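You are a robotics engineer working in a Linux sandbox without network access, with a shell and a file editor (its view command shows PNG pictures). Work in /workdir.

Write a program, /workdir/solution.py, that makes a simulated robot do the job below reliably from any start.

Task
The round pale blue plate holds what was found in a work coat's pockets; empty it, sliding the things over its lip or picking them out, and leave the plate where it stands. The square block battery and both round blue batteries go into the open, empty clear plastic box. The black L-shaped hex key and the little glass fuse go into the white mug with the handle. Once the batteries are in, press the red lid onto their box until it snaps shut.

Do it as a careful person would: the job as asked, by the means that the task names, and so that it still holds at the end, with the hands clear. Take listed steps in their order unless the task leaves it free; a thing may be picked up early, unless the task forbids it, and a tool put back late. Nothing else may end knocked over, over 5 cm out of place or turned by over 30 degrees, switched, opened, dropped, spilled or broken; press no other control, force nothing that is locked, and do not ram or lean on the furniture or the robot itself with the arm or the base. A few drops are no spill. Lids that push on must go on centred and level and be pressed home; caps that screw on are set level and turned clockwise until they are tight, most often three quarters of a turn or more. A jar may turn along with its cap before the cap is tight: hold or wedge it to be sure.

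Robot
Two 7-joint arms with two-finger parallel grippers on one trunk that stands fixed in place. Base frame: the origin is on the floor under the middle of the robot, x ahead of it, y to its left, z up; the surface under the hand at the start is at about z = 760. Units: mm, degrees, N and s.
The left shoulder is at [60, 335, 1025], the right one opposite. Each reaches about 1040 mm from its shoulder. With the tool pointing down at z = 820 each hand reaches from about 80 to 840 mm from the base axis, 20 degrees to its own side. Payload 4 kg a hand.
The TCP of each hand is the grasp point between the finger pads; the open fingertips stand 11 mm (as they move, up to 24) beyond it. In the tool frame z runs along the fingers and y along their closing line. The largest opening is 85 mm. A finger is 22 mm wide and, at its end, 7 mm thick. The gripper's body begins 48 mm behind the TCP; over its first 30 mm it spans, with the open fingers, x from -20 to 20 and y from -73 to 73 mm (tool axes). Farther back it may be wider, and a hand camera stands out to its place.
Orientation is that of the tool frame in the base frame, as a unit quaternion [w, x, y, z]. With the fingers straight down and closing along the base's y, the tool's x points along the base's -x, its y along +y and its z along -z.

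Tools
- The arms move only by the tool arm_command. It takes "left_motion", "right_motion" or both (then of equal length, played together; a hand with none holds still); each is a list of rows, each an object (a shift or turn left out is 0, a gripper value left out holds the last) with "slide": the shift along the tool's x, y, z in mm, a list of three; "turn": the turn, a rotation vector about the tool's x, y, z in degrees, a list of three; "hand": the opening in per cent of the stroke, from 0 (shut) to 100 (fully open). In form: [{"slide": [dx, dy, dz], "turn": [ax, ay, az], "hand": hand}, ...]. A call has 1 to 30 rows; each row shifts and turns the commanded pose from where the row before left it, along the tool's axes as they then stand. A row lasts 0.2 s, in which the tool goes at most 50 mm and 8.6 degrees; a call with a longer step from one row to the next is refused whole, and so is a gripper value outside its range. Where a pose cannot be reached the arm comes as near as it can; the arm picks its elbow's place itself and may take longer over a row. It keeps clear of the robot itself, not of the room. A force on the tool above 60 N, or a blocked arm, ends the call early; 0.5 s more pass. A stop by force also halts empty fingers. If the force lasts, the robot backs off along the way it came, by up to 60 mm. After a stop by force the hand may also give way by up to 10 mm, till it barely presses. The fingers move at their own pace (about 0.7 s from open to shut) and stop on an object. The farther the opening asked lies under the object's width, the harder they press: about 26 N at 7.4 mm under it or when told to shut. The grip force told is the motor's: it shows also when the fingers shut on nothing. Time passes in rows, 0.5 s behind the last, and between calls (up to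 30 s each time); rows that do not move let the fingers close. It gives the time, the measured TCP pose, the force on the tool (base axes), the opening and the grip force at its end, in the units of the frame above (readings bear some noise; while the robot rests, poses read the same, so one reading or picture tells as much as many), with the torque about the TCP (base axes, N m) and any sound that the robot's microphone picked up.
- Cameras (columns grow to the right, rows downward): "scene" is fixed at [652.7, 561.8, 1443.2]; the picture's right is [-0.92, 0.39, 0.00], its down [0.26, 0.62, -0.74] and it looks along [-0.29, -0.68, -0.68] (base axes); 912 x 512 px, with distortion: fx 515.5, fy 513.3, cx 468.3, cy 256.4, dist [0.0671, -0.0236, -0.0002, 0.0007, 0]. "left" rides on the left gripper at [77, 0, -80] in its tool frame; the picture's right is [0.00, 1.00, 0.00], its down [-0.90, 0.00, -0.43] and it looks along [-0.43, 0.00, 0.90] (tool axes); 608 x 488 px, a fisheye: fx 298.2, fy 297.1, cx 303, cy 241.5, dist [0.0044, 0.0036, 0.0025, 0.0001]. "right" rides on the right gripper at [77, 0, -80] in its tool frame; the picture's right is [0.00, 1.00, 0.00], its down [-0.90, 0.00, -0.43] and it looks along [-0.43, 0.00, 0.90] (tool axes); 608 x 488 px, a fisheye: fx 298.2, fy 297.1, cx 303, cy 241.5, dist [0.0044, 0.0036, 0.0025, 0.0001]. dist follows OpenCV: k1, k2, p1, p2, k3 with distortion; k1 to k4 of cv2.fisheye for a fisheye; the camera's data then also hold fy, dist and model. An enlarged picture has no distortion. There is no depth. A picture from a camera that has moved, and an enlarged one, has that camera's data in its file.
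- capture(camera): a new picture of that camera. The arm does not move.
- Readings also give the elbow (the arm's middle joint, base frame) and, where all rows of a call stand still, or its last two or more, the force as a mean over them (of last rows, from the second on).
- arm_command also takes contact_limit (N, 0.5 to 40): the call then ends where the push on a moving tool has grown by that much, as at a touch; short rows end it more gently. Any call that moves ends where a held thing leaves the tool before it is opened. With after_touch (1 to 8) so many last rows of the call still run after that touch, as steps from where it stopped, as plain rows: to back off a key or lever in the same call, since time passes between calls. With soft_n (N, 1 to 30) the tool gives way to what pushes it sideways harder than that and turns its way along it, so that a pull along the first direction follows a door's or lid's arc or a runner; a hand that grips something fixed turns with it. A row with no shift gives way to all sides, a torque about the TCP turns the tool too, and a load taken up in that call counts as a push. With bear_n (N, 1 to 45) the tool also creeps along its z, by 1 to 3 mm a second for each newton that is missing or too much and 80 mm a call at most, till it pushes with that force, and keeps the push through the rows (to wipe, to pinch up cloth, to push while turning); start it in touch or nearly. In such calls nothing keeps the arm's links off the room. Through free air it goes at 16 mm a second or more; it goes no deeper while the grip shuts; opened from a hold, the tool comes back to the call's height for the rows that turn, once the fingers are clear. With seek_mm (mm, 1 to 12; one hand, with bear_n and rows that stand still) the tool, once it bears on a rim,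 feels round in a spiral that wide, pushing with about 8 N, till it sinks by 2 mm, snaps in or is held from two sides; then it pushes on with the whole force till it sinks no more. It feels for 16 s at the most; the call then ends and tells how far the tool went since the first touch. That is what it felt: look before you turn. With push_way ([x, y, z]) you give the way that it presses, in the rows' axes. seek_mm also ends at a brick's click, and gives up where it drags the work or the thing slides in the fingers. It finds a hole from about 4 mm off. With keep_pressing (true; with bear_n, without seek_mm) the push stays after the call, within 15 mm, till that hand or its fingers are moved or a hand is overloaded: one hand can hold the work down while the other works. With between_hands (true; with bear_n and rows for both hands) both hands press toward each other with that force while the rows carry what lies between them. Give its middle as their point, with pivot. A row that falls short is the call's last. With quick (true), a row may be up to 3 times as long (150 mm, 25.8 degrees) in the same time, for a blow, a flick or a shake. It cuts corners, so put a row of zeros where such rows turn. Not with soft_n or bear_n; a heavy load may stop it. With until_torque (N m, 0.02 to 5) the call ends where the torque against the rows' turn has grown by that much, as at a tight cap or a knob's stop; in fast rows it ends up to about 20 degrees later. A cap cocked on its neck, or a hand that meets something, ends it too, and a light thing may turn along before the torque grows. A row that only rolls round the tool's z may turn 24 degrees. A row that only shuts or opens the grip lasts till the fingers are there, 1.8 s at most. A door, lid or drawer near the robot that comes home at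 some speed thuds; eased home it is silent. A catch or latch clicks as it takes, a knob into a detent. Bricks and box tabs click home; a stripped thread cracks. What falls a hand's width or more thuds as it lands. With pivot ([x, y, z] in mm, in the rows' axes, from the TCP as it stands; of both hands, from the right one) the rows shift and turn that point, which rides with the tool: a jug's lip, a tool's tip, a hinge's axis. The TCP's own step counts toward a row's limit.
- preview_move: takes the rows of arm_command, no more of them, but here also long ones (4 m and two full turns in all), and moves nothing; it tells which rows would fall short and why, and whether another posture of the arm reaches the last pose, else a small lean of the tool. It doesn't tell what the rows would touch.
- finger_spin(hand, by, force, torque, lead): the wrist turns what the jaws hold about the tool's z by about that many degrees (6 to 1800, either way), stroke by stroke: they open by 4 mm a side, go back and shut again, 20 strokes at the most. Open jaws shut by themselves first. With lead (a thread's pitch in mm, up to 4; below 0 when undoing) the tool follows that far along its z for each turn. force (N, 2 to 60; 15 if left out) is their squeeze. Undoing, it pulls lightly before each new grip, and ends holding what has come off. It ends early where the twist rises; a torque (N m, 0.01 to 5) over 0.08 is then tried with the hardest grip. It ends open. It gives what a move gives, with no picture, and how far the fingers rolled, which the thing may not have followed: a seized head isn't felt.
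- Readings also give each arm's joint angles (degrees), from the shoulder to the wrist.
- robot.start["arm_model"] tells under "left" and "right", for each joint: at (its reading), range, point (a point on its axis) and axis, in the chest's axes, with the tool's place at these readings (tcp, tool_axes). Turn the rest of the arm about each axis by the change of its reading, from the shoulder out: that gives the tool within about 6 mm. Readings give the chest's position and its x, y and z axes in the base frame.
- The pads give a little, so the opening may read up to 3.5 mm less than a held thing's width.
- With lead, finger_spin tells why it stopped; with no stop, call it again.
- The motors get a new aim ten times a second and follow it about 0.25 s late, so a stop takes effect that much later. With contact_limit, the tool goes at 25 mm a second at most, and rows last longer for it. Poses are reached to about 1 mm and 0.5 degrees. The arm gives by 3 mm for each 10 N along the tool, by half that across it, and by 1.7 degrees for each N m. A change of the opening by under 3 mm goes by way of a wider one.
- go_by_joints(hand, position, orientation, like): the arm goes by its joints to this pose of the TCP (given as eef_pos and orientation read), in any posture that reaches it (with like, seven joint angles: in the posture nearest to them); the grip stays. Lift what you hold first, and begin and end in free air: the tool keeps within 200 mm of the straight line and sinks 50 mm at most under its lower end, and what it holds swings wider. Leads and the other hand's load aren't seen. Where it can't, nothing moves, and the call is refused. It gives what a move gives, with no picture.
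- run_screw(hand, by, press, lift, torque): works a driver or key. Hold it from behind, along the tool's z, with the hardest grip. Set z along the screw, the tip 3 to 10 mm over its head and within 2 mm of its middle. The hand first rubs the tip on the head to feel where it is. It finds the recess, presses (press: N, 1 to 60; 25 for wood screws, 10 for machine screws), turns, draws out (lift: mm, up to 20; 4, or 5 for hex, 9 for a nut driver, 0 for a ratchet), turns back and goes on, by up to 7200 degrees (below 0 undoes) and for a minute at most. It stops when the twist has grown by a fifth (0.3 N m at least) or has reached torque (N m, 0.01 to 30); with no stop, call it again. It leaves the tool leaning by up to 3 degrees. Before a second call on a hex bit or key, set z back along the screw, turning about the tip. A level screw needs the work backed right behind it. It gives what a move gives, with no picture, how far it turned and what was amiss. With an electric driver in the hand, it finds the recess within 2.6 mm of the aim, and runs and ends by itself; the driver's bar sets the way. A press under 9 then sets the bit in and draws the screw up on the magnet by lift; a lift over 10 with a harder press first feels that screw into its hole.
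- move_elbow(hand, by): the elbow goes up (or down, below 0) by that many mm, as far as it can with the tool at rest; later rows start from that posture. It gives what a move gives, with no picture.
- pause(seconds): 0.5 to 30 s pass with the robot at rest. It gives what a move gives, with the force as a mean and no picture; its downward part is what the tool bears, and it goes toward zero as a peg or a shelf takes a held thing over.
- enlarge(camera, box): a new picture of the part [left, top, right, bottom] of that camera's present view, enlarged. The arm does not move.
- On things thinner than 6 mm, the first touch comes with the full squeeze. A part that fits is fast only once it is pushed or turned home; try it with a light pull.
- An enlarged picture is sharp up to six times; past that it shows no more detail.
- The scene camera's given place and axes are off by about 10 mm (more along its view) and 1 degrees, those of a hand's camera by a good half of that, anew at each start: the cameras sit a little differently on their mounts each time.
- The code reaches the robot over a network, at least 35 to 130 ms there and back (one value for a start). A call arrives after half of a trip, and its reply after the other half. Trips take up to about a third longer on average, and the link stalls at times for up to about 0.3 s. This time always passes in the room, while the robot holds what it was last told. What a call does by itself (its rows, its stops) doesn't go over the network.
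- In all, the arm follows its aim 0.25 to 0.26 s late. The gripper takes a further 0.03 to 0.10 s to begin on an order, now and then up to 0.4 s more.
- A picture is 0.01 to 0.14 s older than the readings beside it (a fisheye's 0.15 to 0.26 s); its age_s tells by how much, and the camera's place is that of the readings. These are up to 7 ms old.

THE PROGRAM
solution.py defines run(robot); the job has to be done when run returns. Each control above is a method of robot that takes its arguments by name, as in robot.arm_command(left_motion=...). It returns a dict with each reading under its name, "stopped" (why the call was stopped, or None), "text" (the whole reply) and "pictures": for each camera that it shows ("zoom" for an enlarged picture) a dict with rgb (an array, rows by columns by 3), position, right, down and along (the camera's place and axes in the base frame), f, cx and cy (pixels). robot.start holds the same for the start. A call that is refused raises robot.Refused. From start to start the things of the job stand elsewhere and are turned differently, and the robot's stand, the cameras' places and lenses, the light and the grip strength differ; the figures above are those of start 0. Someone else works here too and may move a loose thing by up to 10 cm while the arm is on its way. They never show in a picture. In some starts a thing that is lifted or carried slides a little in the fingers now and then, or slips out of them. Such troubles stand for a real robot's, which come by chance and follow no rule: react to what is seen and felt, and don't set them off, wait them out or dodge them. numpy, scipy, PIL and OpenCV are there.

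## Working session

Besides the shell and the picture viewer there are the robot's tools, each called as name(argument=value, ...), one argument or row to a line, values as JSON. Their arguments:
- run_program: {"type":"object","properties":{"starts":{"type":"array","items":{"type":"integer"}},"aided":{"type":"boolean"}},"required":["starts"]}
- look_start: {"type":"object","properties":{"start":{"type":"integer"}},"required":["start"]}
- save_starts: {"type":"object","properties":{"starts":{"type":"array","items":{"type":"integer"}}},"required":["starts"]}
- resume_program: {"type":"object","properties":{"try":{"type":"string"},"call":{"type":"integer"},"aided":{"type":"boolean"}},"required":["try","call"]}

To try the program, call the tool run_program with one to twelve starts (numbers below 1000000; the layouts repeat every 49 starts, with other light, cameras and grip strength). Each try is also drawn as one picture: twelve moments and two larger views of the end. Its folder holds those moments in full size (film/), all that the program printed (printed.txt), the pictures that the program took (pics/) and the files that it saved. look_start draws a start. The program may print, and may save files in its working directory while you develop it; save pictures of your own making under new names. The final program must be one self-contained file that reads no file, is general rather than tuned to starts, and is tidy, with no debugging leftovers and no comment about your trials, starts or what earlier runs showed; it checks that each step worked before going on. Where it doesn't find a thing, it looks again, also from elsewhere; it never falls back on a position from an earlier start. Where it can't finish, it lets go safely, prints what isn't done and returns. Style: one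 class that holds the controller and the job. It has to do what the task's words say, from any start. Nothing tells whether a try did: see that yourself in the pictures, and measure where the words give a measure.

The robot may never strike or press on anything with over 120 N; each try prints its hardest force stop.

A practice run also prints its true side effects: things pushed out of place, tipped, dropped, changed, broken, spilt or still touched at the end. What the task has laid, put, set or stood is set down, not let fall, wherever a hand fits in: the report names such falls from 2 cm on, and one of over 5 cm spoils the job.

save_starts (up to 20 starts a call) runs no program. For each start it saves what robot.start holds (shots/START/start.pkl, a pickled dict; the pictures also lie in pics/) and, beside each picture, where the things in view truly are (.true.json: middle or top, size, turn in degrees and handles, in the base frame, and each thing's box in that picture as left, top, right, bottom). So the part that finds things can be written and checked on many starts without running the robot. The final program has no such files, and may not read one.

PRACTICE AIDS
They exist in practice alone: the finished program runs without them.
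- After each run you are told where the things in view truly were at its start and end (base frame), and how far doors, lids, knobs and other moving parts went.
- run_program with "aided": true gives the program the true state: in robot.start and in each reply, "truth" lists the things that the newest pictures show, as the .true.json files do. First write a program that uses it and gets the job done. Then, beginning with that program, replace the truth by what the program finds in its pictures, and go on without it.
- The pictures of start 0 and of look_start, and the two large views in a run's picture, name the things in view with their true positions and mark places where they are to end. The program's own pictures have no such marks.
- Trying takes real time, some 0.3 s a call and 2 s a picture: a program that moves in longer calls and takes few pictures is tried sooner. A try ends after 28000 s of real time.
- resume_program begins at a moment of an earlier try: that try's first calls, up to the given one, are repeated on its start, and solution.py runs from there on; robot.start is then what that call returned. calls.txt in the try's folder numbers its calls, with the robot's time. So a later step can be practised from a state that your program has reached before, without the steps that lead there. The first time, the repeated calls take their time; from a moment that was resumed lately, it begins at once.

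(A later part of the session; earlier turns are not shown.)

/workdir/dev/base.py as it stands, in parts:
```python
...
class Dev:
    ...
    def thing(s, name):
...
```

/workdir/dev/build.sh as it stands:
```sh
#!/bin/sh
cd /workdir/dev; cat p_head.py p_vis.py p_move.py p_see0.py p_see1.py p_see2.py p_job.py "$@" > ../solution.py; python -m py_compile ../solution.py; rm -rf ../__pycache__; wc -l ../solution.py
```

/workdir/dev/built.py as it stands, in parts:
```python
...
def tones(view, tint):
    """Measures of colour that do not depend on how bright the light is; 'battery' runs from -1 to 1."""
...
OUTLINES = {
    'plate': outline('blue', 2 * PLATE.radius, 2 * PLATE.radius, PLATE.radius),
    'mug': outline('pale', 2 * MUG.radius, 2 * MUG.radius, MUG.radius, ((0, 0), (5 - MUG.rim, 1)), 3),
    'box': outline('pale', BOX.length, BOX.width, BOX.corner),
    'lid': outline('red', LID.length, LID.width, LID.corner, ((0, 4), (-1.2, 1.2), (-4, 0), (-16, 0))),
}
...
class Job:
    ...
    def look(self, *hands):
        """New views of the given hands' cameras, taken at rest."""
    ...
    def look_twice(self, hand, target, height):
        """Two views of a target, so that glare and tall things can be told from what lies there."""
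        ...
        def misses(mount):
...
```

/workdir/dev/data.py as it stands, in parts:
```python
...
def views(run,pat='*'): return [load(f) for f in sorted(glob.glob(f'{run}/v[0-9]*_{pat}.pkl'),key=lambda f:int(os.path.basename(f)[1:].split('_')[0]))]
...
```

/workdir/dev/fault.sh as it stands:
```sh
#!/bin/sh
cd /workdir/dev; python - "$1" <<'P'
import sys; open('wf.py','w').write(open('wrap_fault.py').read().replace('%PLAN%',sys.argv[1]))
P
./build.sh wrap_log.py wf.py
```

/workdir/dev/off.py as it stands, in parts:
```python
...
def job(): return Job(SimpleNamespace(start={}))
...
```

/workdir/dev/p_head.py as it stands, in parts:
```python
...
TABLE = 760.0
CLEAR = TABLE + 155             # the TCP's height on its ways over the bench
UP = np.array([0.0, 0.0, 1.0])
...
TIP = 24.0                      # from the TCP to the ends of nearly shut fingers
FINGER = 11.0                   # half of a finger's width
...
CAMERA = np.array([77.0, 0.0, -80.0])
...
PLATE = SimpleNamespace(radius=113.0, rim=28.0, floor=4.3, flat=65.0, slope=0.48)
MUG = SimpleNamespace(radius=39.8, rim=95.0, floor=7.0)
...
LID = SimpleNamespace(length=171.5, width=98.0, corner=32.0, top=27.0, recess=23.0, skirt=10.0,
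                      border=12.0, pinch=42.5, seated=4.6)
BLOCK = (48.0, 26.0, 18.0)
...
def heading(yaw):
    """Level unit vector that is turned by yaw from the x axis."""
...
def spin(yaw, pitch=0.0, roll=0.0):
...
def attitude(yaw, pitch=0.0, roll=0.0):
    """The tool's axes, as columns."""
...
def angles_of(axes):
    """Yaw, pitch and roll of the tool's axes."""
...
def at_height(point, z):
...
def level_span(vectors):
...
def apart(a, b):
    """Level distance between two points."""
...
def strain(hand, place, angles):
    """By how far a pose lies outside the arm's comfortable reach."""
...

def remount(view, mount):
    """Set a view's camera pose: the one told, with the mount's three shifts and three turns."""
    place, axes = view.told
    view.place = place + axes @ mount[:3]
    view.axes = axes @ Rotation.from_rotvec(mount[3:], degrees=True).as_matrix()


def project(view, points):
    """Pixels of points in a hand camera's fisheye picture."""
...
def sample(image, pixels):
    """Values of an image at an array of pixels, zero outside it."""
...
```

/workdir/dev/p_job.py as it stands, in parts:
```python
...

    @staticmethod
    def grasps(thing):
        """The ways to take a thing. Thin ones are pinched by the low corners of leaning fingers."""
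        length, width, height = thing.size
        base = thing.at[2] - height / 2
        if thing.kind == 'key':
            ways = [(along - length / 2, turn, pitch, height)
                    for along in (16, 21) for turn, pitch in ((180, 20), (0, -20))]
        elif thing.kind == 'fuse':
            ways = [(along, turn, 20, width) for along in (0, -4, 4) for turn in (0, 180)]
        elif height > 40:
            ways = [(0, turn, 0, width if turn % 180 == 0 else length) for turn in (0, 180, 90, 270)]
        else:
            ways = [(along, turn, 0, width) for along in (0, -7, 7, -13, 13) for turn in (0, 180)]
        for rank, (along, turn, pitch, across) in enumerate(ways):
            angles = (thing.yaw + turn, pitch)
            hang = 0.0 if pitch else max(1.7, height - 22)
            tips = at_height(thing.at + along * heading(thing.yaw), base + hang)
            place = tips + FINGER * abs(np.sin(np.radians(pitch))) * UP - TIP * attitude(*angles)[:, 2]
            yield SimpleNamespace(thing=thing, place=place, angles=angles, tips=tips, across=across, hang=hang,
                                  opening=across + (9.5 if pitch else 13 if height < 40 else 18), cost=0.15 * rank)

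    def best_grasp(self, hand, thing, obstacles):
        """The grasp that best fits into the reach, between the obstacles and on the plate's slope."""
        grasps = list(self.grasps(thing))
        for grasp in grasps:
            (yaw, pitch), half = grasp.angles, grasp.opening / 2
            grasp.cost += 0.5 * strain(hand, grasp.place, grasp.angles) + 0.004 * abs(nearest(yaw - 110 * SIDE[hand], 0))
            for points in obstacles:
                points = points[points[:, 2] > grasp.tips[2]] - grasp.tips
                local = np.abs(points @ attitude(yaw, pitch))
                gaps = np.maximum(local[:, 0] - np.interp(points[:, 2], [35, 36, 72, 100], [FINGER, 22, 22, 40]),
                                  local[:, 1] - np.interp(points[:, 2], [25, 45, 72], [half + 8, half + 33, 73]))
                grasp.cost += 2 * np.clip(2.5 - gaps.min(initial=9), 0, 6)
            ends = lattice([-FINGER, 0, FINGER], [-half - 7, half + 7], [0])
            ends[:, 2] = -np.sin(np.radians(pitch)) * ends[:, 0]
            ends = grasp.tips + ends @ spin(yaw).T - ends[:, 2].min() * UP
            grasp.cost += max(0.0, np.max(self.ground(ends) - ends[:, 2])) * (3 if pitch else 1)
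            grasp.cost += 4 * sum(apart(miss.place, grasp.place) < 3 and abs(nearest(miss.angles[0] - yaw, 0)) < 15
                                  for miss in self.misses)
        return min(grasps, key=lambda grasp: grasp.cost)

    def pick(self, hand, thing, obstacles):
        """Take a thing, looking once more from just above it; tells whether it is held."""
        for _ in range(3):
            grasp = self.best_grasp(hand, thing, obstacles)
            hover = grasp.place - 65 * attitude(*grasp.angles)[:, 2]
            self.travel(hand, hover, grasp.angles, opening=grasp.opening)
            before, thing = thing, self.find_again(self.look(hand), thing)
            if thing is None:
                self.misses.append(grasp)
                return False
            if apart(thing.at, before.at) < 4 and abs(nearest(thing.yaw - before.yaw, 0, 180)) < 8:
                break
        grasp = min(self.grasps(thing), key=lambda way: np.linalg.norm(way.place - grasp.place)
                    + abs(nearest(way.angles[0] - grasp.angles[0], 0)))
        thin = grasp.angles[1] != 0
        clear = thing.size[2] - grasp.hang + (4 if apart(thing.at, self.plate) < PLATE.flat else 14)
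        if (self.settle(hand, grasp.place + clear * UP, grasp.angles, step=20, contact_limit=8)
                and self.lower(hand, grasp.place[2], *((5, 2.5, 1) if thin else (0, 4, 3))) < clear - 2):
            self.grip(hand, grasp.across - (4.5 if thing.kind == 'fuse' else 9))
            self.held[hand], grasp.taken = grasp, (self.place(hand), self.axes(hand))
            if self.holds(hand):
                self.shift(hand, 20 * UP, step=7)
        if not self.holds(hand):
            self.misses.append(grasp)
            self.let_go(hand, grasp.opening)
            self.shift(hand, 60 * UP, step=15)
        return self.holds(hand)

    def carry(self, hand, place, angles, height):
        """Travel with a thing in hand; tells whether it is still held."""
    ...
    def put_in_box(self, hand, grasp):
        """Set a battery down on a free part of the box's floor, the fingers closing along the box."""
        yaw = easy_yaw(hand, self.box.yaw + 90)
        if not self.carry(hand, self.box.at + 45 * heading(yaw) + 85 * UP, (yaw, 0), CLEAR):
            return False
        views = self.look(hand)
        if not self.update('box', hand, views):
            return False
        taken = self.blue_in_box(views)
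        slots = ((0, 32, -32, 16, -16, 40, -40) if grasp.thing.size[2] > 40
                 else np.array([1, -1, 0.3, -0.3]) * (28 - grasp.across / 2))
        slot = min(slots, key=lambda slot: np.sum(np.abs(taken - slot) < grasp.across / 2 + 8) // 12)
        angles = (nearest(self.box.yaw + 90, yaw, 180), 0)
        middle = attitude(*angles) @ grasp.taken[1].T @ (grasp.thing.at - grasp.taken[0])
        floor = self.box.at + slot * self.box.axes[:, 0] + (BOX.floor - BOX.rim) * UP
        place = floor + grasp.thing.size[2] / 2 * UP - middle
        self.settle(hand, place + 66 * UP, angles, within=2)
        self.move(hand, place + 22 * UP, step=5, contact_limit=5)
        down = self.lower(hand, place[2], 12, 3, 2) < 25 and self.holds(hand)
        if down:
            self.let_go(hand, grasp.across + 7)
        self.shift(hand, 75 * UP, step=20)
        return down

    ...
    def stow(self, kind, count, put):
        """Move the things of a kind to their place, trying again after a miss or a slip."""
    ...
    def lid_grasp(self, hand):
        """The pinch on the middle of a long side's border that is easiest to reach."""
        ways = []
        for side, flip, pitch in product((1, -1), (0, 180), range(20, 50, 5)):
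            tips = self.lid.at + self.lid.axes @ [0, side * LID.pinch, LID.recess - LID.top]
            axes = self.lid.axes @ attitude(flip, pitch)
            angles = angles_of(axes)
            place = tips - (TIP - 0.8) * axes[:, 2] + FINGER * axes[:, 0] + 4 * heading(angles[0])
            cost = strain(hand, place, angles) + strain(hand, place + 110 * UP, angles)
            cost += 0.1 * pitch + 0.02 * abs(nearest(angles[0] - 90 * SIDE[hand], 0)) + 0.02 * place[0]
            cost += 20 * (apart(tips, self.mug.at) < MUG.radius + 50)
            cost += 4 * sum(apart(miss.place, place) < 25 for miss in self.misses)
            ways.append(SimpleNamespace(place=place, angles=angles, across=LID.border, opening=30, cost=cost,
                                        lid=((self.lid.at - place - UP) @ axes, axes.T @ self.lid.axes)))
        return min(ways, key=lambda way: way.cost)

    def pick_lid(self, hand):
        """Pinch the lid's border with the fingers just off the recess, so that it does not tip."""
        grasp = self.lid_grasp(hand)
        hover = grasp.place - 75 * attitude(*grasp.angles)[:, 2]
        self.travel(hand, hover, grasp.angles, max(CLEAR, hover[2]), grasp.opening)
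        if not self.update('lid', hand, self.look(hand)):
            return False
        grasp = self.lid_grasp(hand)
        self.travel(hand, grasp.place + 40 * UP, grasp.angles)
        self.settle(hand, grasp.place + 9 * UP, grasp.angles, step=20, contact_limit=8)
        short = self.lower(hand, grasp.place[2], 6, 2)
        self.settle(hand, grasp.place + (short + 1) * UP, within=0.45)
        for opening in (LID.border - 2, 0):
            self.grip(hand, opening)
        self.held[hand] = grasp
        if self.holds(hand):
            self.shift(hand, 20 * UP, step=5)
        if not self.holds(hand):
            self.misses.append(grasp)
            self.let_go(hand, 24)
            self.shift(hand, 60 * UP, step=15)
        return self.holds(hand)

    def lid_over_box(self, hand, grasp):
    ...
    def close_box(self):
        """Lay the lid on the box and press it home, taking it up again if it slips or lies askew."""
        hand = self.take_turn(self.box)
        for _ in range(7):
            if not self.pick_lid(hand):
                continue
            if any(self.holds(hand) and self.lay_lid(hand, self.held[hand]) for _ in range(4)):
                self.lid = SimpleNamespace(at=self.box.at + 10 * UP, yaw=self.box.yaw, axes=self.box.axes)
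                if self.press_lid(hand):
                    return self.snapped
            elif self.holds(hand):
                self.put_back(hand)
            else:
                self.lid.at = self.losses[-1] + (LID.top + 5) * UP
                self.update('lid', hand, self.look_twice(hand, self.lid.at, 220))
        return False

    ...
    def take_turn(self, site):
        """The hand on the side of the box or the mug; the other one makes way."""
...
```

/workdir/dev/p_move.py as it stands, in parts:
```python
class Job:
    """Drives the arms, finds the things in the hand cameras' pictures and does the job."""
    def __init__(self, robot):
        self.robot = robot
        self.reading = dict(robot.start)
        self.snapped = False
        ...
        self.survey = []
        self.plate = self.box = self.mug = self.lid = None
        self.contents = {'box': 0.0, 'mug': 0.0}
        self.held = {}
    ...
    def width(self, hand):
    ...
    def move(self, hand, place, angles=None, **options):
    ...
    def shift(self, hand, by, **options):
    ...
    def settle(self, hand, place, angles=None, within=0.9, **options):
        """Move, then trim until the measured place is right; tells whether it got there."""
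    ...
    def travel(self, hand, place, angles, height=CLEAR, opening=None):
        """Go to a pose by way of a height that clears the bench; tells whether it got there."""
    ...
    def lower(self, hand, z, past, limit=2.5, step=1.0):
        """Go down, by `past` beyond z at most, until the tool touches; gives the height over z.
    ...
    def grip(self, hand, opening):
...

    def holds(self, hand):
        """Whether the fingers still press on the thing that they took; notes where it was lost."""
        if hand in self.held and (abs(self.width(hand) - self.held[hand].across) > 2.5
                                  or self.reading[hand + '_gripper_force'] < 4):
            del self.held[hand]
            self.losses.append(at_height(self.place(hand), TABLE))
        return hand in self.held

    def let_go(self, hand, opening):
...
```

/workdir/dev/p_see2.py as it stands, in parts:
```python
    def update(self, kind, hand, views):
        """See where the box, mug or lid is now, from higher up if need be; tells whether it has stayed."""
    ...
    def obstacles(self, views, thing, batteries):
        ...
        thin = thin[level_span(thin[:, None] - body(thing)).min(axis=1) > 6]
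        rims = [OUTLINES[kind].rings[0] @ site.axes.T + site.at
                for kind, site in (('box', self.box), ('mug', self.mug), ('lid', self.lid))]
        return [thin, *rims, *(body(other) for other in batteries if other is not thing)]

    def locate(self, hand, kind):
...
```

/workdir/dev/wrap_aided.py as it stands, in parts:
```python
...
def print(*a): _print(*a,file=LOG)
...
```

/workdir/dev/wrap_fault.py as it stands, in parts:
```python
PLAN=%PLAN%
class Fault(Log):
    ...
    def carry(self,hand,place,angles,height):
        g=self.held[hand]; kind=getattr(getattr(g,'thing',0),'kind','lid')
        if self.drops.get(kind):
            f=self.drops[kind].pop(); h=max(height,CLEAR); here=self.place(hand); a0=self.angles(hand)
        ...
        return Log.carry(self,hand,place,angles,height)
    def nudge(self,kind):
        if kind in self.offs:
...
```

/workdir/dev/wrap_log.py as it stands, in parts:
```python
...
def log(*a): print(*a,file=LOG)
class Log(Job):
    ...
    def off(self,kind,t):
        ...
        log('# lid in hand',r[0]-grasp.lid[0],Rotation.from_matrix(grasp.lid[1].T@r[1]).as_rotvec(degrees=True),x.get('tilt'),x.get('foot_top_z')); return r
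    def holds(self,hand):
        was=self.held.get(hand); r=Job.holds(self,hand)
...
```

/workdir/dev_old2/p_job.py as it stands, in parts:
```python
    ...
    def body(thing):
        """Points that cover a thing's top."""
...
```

View /workdir/view/a.png

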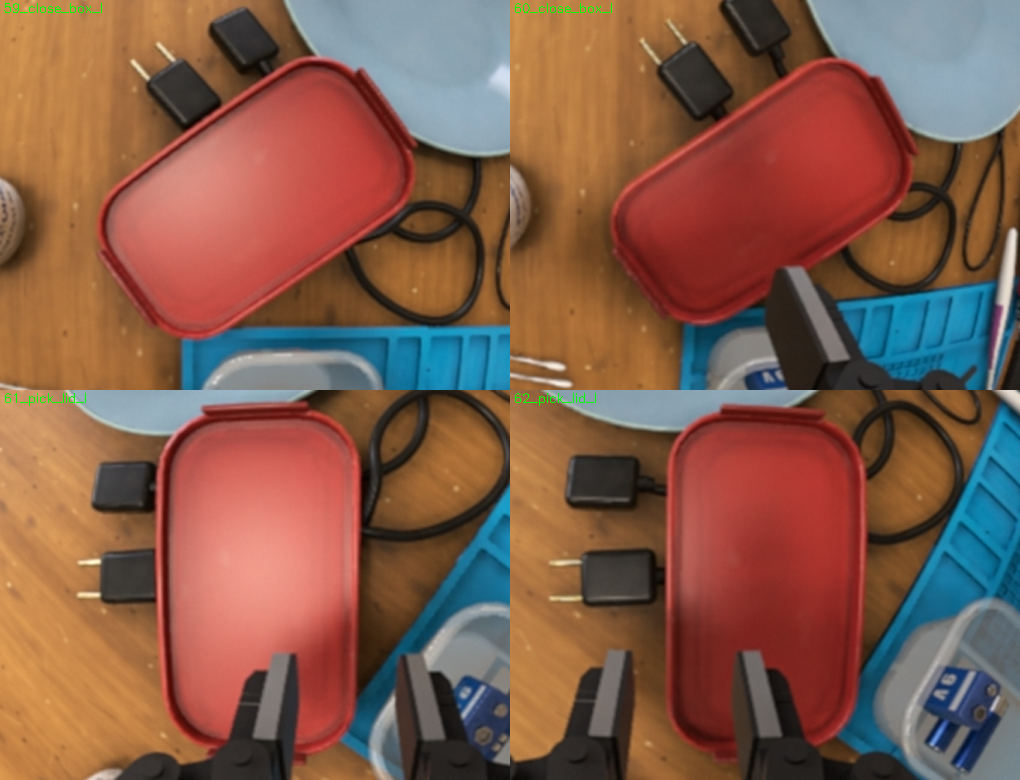

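```bash
cd /workdir; cp -r dev dev_old4; cd dev; python - <<'P'
def sub(f,a,b):
    s=open(f).read(); assert s.count(a)==1,(f,a,s.count(a)); open(f,'w').write(s.replace(a,b))
sub('p_head.py','border=12.0, pinch=42.5, seated=4.6)','border=12.0, pinch=42.5, seated=4.6, tab=3.5)')
sub('p_head.py','def remount(view, mount):','''def clash(place, angles, opening, points):
    """How far the deepest of the points reaches into the room that the hand and its camera need."""
    axes, half = attitude(*angles), opening / 2
    lowest = place[2] + TIP * axes[2, 2] - FINGER * abs(axes[2, 0])
    local = (points[points[:, 2] > lowest] - place) @ axes
    behind = TIP - local[:, 2]
    gaps = np.maximum(np.abs(local[:, 0]) - np.interp(behind, [35, 36, 72, 100], [FINGER, 22, 22, 40]),
                      np.abs(local[:, 1]) - np.interp(behind, [25, 45, 72], [half + 8, half + 33, 73]))
    return -np.minimum(gaps - 2.5, np.linalg.norm(local - CAMERA, axis=1) - 30).min(initial=0)


def remount(view, mount):''')
sub('p_move.py','''    def holds(self, hand):
        """Whether the fingers still press on the thing that they took; notes where it was lost."""
        if hand in self.held and (abs(self.width(hand) - self.held[hand].across) > 2.5
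                                  or self.reading[hand + '_gripper_force'] < 4):
            del self.held[hand]
            self.losses.append(at_height(self.place(hand), TABLE))
        return hand in self.held
''','''    def take(self, hand, grasp):
        """Shut the fingers and lift a little; tells whether the thing came along, and backs off if not."""
        self.grip(hand, grasp.squeeze)
        self.held[hand], grasp.felt_at = grasp, self.place(hand)
        grasp.taken = self.place(hand), self.axes(hand)
        if self.holds(hand):
            self.shift(hand, 20 * UP, step=6)
        return self.holds(hand) or self.give_up(hand, grasp)

    def give_up(self, hand, grasp):
        """Leave a thing and note the grasp as one that failed."""
        self.misses.append(grasp)
        self.let_go(hand, grasp.opening)
        self.shift(hand, 60 * UP, step=15)
        return False

    def holds(self, hand):
        """Whether the fingers, squeezed anew if slack, still have their thing; notes about where it was lost."""
        if hand not in self.held:
            return False
        grasp = self.held[hand]
        if self.reading[hand + '_gripper_force'] < 4:
            self.grip(hand, grasp.squeeze)
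        back, grasp.felt_at = grasp.felt_at - self.place(hand), self.place(hand)
        if abs(self.width(hand) - grasp.across) > 2.5 or self.reading[hand + '_gripper_force'] < 4:
            del self.held[hand]
            self.losses.append(at_height(self.place(hand) + back * 90 / max(level_span(back), 180), TABLE))
        return hand in self.held
''')
sub('p_move.py','''tells whether the thing came along, and backs off if not."""''','''tells whether the thing came along, else backs off."""''')
sub('p_see2.py','''        rims = [OUTLINES[kind].rings[0] @ site.axes.T + site.at
                for kind, site in (('box', self.box), ('mug', self.mug), ('lid', self.lid))]
        return [thin, *rims, *(body(other) for other in batteries if other is not thing)]
''','''        lid = self.lid.at + OUTLINES['lid'].rings[0] @ self.lid.axes.T
        return [thin, lid, *(body(other) for other in batteries if other is not thing)]

    def walls(self):
        """Points on the sides of the box and the mug and on the plate's rim."""
        rims = [site.at + OUTLINES[kind].rings[0] @ site.axes.T for kind, site in (('box', self.box), ('mug', self.mug))]
        return np.vstack([self.plate + PLATE.rim * UP + OUTLINES['plate'].rings[0],
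                          *(rim - depth * UP for rim in rims for depth in range(0, 80, 15))])
''')
sub('p_see2.py','''    @staticmethod
    def lid_in_hand(view, grasp):''','''    def lid_on_its_back(self, view):
        """Whether the lid shows the dark groove that runs round the inside of its skirt."""
        rim = OUTLINES['lid']
        inward = rim.rings[0][:, None] - rim.normals[:, None] * np.arange(-4, 16, 0.5)[:, None]
        pixels = project(view, self.lid.at + inward @ self.lid.axes.T)
        pixels = pixels[sample(view.free, pixels).min(axis=1) > 0.99]
        dark, red = sample(view.tones['dark'], pixels), sample(view.tones['red'], pixels)
        outside = np.minimum.accumulate(np.where(red > 0.25, dark, 9), axis=1)
        groove = dark - np.maximum(outside, dark[:, -8:].mean(axis=1, keepdims=True))
        return np.median(groove[:, :24].max(axis=1)) > 0.1

    @staticmethod
    def lid_in_hand(view, grasp):''')
sub('p_job.py','''            yield SimpleNamespace(thing=thing, place=place, angles=angles, tips=tips, across=across, hang=hang,
''','''            yield SimpleNamespace(thing=thing, place=place, angles=angles, tips=tips, across=across, hang=hang,
                                  squeeze=across - (4.5 if thing.kind == 'fuse' else 9),
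''')
sub('p_job.py','''        grasps = list(self.grasps(thing))
''','''        grasps, walls = list(self.grasps(thing)), self.walls()
''')
sub('p_job.py','''            for points in obstacles:
                points = points[points[:, 2] > grasp.tips[2]] - grasp.tips
                local = np.abs(points @ attitude(yaw, pitch))
                gaps = np.maximum(local[:, 0] - np.interp(points[:, 2], [35, 36, 72, 100], [FINGER, 22, 22, 40]),
                                  local[:, 1] - np.interp(points[:, 2], [25, 45, 72], [half + 8, half + 33, 73]))
                grasp.cost += 2 * np.clip(2.5 - gaps.min(initial=9), 0, 6)
''','''            grasp.clash, *near = (clash(grasp.place, grasp.angles, grasp.opening, points)
                                  for points in (walls, *obstacles))
            grasp.cost += 3 * grasp.clash + 2 * np.minimum(near, 6).sum()
''')
sub('p_job.py','''            self.grip(hand, grasp.across - (4.5 if thing.kind == 'fuse' else 9))
            self.held[hand], grasp.taken = grasp, (self.place(hand), self.axes(hand))
            if self.holds(hand):
                self.shift(hand, 20 * UP, step=7)
        if not self.holds(hand):
            self.misses.append(grasp)
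            self.let_go(hand, grasp.opening)
            self.shift(hand, 60 * UP, step=15)
        return self.holds(hand)
''','''            return self.take(hand, grasp)
        return self.give_up(hand, grasp)
''')
sub('p_job.py','''        ways = []
        for side, flip, pitch''','''        ways, walls = [], self.walls()
        for side, flip, pitch''')
sub('p_job.py','''            cost += 20 * (apart(tips, self.mug.at) < MUG.radius + 50)
            cost += 4 * sum(apart(miss.place, place) < 25 for miss in self.misses)
            ways.append(SimpleNamespace(place=place, angles=angles, across=LID.border, opening=30, cost=cost,
''','''            cost += 2 * clash(place, angles, 30, walls) + 4 * sum(apart(miss.place, place) < 25 for miss in self.misses)
            ways.append(SimpleNamespace(place=place, angles=angles, across=LID.border, opening=30, squeeze=0, cost=cost,
''')
sub('p_job.py','''        if not self.update('lid', hand, self.look(hand)):
            return False
        grasp = self.lid_grasp(hand)
        self.travel(hand, grasp.place + 40 * UP, grasp.angles)
''','''        views = self.look(hand)
        if not self.update('lid', hand, views):
            return False
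        if self.lid_on_its_back(views[0]):
            self.turn_lid_over(hand)
            return False
        grasp = self.lid_grasp(hand)
        self.travel(hand, grasp.place + 40 * UP, grasp.angles)
''')
sub('p_job.py','''        for opening in (LID.border - 2, 0):
            self.grip(hand, opening)
        self.held[hand] = grasp
        if self.holds(hand):
            self.shift(hand, 20 * UP, step=5)
        if not self.holds(hand):
            self.misses.append(grasp)
            self.let_go(hand, 24)
            self.shift(hand, 60 * UP, step=15)
        return self.holds(hand)
''','''        self.grip(hand, LID.border - 2)
        return self.take(hand, grasp)

    def tab_grasp(self, hand):
        """A pinch on a tab of the upturned lid, with the pose that then has it on edge where it first lay."""
        ways, walls = [], self.walls()
        for end, side, pitch, turn in product((1, -1), (90, -90), (-35, -42), (-110, -90, -70, 70, 90, 110)):
            axes = self.lid.axes @ attitude(side, pitch)
            tips = self.lid.at + self.lid.axes @ [end * (LID.length - LID.tab) / 2, side / 18, -3]
            place, angles = tips - TIP * axes[:, 2], angles_of(axes)
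            lean = (self.lid_home.yaw + turn, pitch + 118)
            middle = at_height(self.lid_home.at, TABLE + 44) - 26 * heading(lean[0])
            on_edge = middle - attitude(*lean) @ axes.T @ (self.lid.at - place), lean
            cost = sum(strain(hand, *pose) + 2 * clash(*pose, 30, walls) for pose in ((place, angles), on_edge))
            cost += 0.02 * abs(abs(turn) - 90) + 8 * sum(apart(miss.place, place) < 15 for miss in self.misses)
            ways.append(SimpleNamespace(place=place, angles=angles, across=LID.tab, opening=30, squeeze=0, cost=cost,
                                        on_edge=on_edge))
        return min(ways, key=lambda way: way.cost)

    def turn_lid_over(self, hand):
        """Stand the upturned lid on its long edge, leaning on the fingers, and draw them out from under it."""
        grasp = self.tab_grasp(hand)
        self.travel(hand, grasp.place + 100 * UP, grasp.angles, CLEAR + 50, grasp.opening)
        self.move(hand, grasp.place + 30 * UP, step=5, contact_limit=4)
        self.settle(hand, grasp.place + 28 * UP, contact_limit=4)
        self.lower(hand, grasp.place[2], 12, 2.5, 2)
        self.shift(hand, 2 * UP)
        place, angles = grasp.on_edge
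        if self.take(hand, grasp) and self.carry(hand, place + 70 * UP, angles, CLEAR + 50):
            self.lower(hand, place[2], 15, 2.5, 3)
            self.let_go(hand, 20)
            self.shift(hand, -90 * self.axes(hand)[:, 2], step=5, contact_limit=8)
            self.shift(hand, 100 * UP, step=30)
            self.look_for_lid(hand, self.lid_home.at)
        else:
            self.look_for_lid(hand, self.losses[-1])

    def look_for_lid(self, hand, near):
        self.lid = SimpleNamespace(at=at_height(near, TABLE + LID.top + 5), yaw=self.lid.yaw, axes=self.lid.axes)
        self.update('lid', hand, self.look_twice(hand, self.lid.at, 220))
''')
sub('p_job.py','''                self.lid.at = self.losses[-1] + (LID.top + 5) * UP
                self.update('lid', hand, self.look_twice(hand, self.lid.at, 220))
''','''                self.look_for_lid(hand, self.losses[-1])
''')
sub('p_job.py','''        hand = self.take_turn(self.box)
        for _ in range(7):
            if not self.pick_lid''','''        hand, self.lid_home = self.take_turn(self.box), self.lid
        for _ in range(10):
            if not self.pick_lid''')
sub('p_move.py','self.plate = self.box = self.mug = self.lid = None','self.plate = self.box = self.mug = self.lid = self.lid_home = None')
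# wrappers
sub('wrap_log.py','''    def holds(self,hand):''','''    def lid_on_its_back(self,view):
        r=Job.lid_on_its_back(self,view); t=self.known.get('lid',{}).get('tilt',0); log('!' if r or t>90 else '#','on its back',r,t); return r
    def tab_grasp(self,hand):
        g=Job.tab_grasp(self,hand); log('! tab grasp',g.place-self.plate,g.angles,g.on_edge[0]-self.plate,np.array(g.on_edge[1]),'cost %.1f'%g.cost,self.known.get('lid')); return g
    def holds(self,hand):''')
sub('wrap_fault.py','''    def nudge(self,kind):''','''    def stow(self,kind,*a):
        return kind in PLAN.get('skip',()) or Log.stow(self,kind,*a)
    def nudge(self,kind):''')
sub('wrap_fault.py','''        if self.drops.get(kind):''','''        if PLAN.get('resq'): self.grip(hand,g.squeeze)
        if self.drops.get(kind):''')
P
cat > t16.py <<'P'
from off import *
import collections
for r in ['030_start20','030_start25','031_start1003','031_start1010','031_start1017','031_start1031']:
    V=views('../runs/'+r); J=job(); s=V[-1].state; J.plate=s['plate']
    J.box,J.mug=SimpleNamespace(**s['box']),SimpleNamespace(**s['mug']); J.lid_home=SimpleNamespace(**next(v.state['lid'] for v in V if v.state['lid']))
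    rng=np.random.default_rng(0); C=[]; t=time.time()
    for i in range(30):
        yaw=rng.uniform(0,180); J.lid=SimpleNamespace(at=at_height(J.lid_home.at+[rng.uniform(-60,30),rng.uniform(-50,200),0],778),yaw=yaw,axes=spin(yaw))
        g=J.tab_grasp('left'); C.append(g.cost)
    print(r,J.plate,J.mug.at-J.plate,np.sort(C).round(),g.on_edge[0]-J.plate,g.on_edge[1],time.time()-t)
P
python t16.py
```

```text
030_start20 [347.9 -18.7 760. ] [  39.7 -291.    95.5] [ 0.  0.  0.  0.  0.  0.  0.  0.  0.  0.  0.  0.  0.  0.  0.  0.  0.  0.  0.  0.  0.  0.  0.  0.  0.  0.  0.  0.  2. 20.] [ 216.2 -166.7   43.9] (178.2995981791697, 83) 0.9111936092376709
030_start25 [547.9 -17.4 760. ] [ -87.9 -299.4   95.3] [ 0.  0.  0.  0.  0.  0.  0.  0.  0.  0.  0.  0.  0.  0.  0.  0.  0.  0.  0.  0.  0.  2.  4.  9. 10. 12. 17. 20. 21. 51.] [ 216.7 -166.1   46.8] (178.7301407668415, 76) 0.7195191383361816
031_start1003 [347.2 -18.3 760. ] [  29.8 -218.6   95.2] [ 0.  0.  0.  0.  0.  0.  0.  0.  0.  0.  0.  0.  0.  0.  0.  0.  0.  0.  0.  0.  0.  4.  4.  6.  8. 11. 12. 12. 12. 24.] [220.2   1.8  43.9] (178.5904132676119, 83) 0.7403817176818848
031_start1010 [347.7 -17.9 760. ] [  19.1 -259.1   95.9] [ 0.  0.  0.  0.  0.  0.  0.  0.  0.  0.  0.  0.  0.  0.  0.  0.  0.  0.  0.  0.  0.  0.  0.  0.  0.  0.  0.  0.  0. 19.] [220.1   2.1  43.9] (178.57858977259758, 83) 0.747805118560791
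031_start1017 [348.8 -17.1 760. ] [ -16.8 -306.5   94.9] [ 0.  0.  0.  0.  0.  0.  0.  0.  0.  0.  0.  0.  0.  0.  0.  0.  0.  0.  0.  0.  0.  0.  0.  0.  0.  0.  0.  0.  0. 22.] [ 218.9 -167.7   43.9] (179.68844420148207, 83) 0.7296402454376221
031_start1031 [396.8 -18.3 760. ] [  40.5 -323.5   95.2] [ 0.  0.  0.  0.  0.  0.  0.  0.  0.  0.  0.  0.  0.  0.  0.  0.  0.  0.  0.  0.  0.  0.  0.  0.  0.  0.  0.  0.  0. 24.] [ 215.8 -165.8   43.9] (178.26954991968756, 83) 0.7270300388336182
```

```bash
cd /workdir/dev; python - <<'P'
def sub(f,a,b):
    s=open(f).read(); assert s.count(a)==1,(f,a,s.count(a)); open(f,'w').write(s.replace(a,b))
sub('p_head.py','''    local = (points[points[:, 2] > lowest] - place) @ axes
''','''    local = (points - place) @ axes
    local = local[(points[:, 2] > lowest) | (local[:, 2] < 0)]
''')
sub('p_job.py','''        for end, side, pitch, turn in product((1, -1), (90, -90), (-35, -42), (-110, -90, -70, 70, 90, 110)):
            axes = self.lid.axes @ attitude(side, pitch)
            tips = self.lid.at + self.lid.axes @ [end * (LID.length - LID.tab) / 2, side / 18, -3]
            place, angles = tips - TIP * axes[:, 2], angles_of(axes)
            lean = (self.lid_home.yaw + turn, pitch + 118)
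''','''        for end, side, turn in product((1, -1), (1, -1), (-110, -90, -70, 70, 90, 110)):
            axes = self.lid.axes @ attitude(90 * side, -42)
            tips = self.lid.at + self.lid.axes @ [end * (LID.length - LID.tab) / 2, 5 * side, -3]
            place, angles = tips - TIP * axes[:, 2], angles_of(axes)
            lean = (self.lid_home.yaw + turn, 76)
''')
P
python t16.py | cut -c1-260; ./fault.sh "dict(drop=['lid'],frac=[-0.9,0,0.2,0.4],p=1,skip=['cell','fuse','key'],resq=1)"
```

```text
030_start20 [347.9 -18.7 760. ] [  39.7 -291.    95.5] [ 0.  0.  0.  0.  0.  0.  0.  0.  0.  0.  0.  0.  0.  0.  0.  0.  0.  0.  0.  0.  0.  0.  0.  3. 14. 19. 24. 24. 25. 33.] [ 216.7 -166.7   46.8] (178.2995981791697, 76) 0.3613464832305908
030_start25 [547.9 -17.4 760. ] [ -87.9 -299.4   95.3] [ 0.  0.  0.  0.  0.  0.  0.  0.  0.  0.  0.  0.  0.  0.  0.  0.  0.  6.  9. 10. 13. 16. 17. 19. 20. 21. 24. 25. 28. 60.] [ 216.7 -166.1   46.8] (178.7301407668415, 76) 0.3580052852630615
031_start1003 [347.2 -18.3 760. ] [  29.8 -218.6   95.2] [ 0.  0.  0.  0.  0.  0.  0.  0.  0.  0.  0.  0.  0.  1.  8. 10. 10. 10. 12. 12. 12. 12. 12. 12. 13. 16. 26. 26. 33. 59.] [220.8   1.8  46.8] (178.5904132676119, 76) 0.3616366386413574
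031_start1010 [347.7 -17.9 760. ] [  19.1 -259.1   95.9] [ 0.  0.  0.  0.  0.  0.  0.  0.  0.  0.  0.  0.  0.  0.  0.  0.  0.  0.  0.  0.  0.  0.  0.  1.  5. 13. 21. 23. 26. 33.] [ 187.3 -162.7   46.8] (158.57858977259758, 76) 0.3598968982696533
031_start1017 [348.8 -17.1 760. ] [ -16.8 -306.5   94.9] [ 0.  0.  0.  0.  0.  0.  0.  0.  0.  0.  0.  0.  0.  0.  0.  0.  0.  0.  0.  0.  0.  0.  0.  0.  3. 17. 17. 22. 24. 33.] [ 219.4 -167.7   46.8] (179.68844420148207, 76) 0.3691525459289551
031_start1031 [396.8 -18.3 760. ] [  40.5 -323.5   95.2] [ 0.  0.  0.  0.  0.  0.  0.  0.  0.  0.  0.  0.  0.  0.  0.  0.  0.  0.  0.  0.  0.  0.  0. 11. 13. 14. 17. 19. 21. 25.] [ 216.3 -165.9   46.8] (178.26954991968756, 76) 0.3600609302520752
1311 ../solution.py
```

run_program(
  starts=[20,25,3,4],
  aided=true,
)

```text
start 20: the simulator could not run this start; take another

start 25: the simulator could not run this start; take another

start 3: the program ran to its end; ended at 234 s after 160 calls; force stops 0; side effects: none; picture: runs/032_start3/film.png
truly, at the start (base frame, mm): block battery middle [379.0, -53.0, 788.0], turned -90.0 degrees; food box middle [440.0, 290.0, 797.0], turned -90.0 degrees; aa battery middle [328.0, 6.0, 771.0], turned -94.0 degrees; aa battery middle [297.0, -32.0, 772.0], turned -88.0 degrees; glass fuse middle [389.0, 17.0, 767.0], turned -90.0 degrees; mug middle [254.0, -290.0, 807.0], turned 112.0 degrees; hex key middle [351.0, -20.0, 767.0], turned 0.0 degrees; lid middle [560.0, -100.0, 778.0], turned -90.0 degrees; plate middle [347.0, -18.0, 774.0], turned -90.0 degrees; extension lead coupler middle [482.0, 29.0, 768.0], turned -57.0 degrees; kitchen scale tare button middle [484.0, -345.0, 779.0],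 slid to -0.0 (shut 0.0, open 2.0); kitchen scale middle [570.0, -290.0, 769.0], turned -90.0 degrees; black extension lead middle [401.0, 122.0, 765.0]; tweezer leaf middle [290.0, 311.0, 767.0], turned to 3.2 degrees (shut 3.0, open 0.0); bent tweezers middle [295.0, 319.0, 763.0], turned 41.0 degrees; old toothbrush middle [248.0, 251.0, 771.0], turned -79.0 degrees
truly, at the end (base frame, mm): food box middle [440.0, 290.0, 796.0], turned -90.0 degrees; aa battery middle [328.0, 6.0, 772.0], turned -94.0 degrees; aa battery middle [297.0, -32.0, 772.0], turned -88.0 degrees; glass fuse middle [389.0, 17.0, 767.0], turned -90.0 degrees; mug middle [254.0, -290.0, 807.0], turned 112.0 degrees; hex key middle [351.0, -20.0, 767.0], turned 0.0 degrees; lid middle [440.0, 290.0, 826.0], turned -90.0 degrees; kitchen scale tare button middle [484.0, -345.0, 779.0], slid to -0.0 (shut 0.0, open 2.0); flex bracket middle [336.0, 388.0, 770.0], turned -90.0 degrees; used cotton swab middle [409.0, 437.0, 765.0], turned -69.0 degrees; silicone repair mat middle [368.0, 428.0, 763.0], turned -90.0 degrees; opened phone middle [307.0, 397.0, 767.0], turned -90.0 degrees; sensor ribbon middle [311.0, 453.0, 775.0]; screen flex cable middle [294.0, 378.0, 770.0], turned -90.0 degrees; board flex cable middle [293.0, 399.0, 770.0], turned -90.0 degrees; syringe middle [423.0, 477.0, 771.0], turned -4.0 degrees
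truly, parts that move: kitchen scale tare button slides from 0 (shut) to 2 (open) mm: -0 at the start, -0 to -0 on the way, -0 at the end; tweezer leaf turns from 3 (shut) to 0 (open) degrees: 3.2 at the start, 3.2 to 3.2 on the way, 3.2 at the end; screwdriver swivel cap turns from 0 (shut) to 360 (open) degrees: 0 at the start, 0 to 0 on the way, 0 at the end
Done.

start 4: the simulator could not run this start; take another
```

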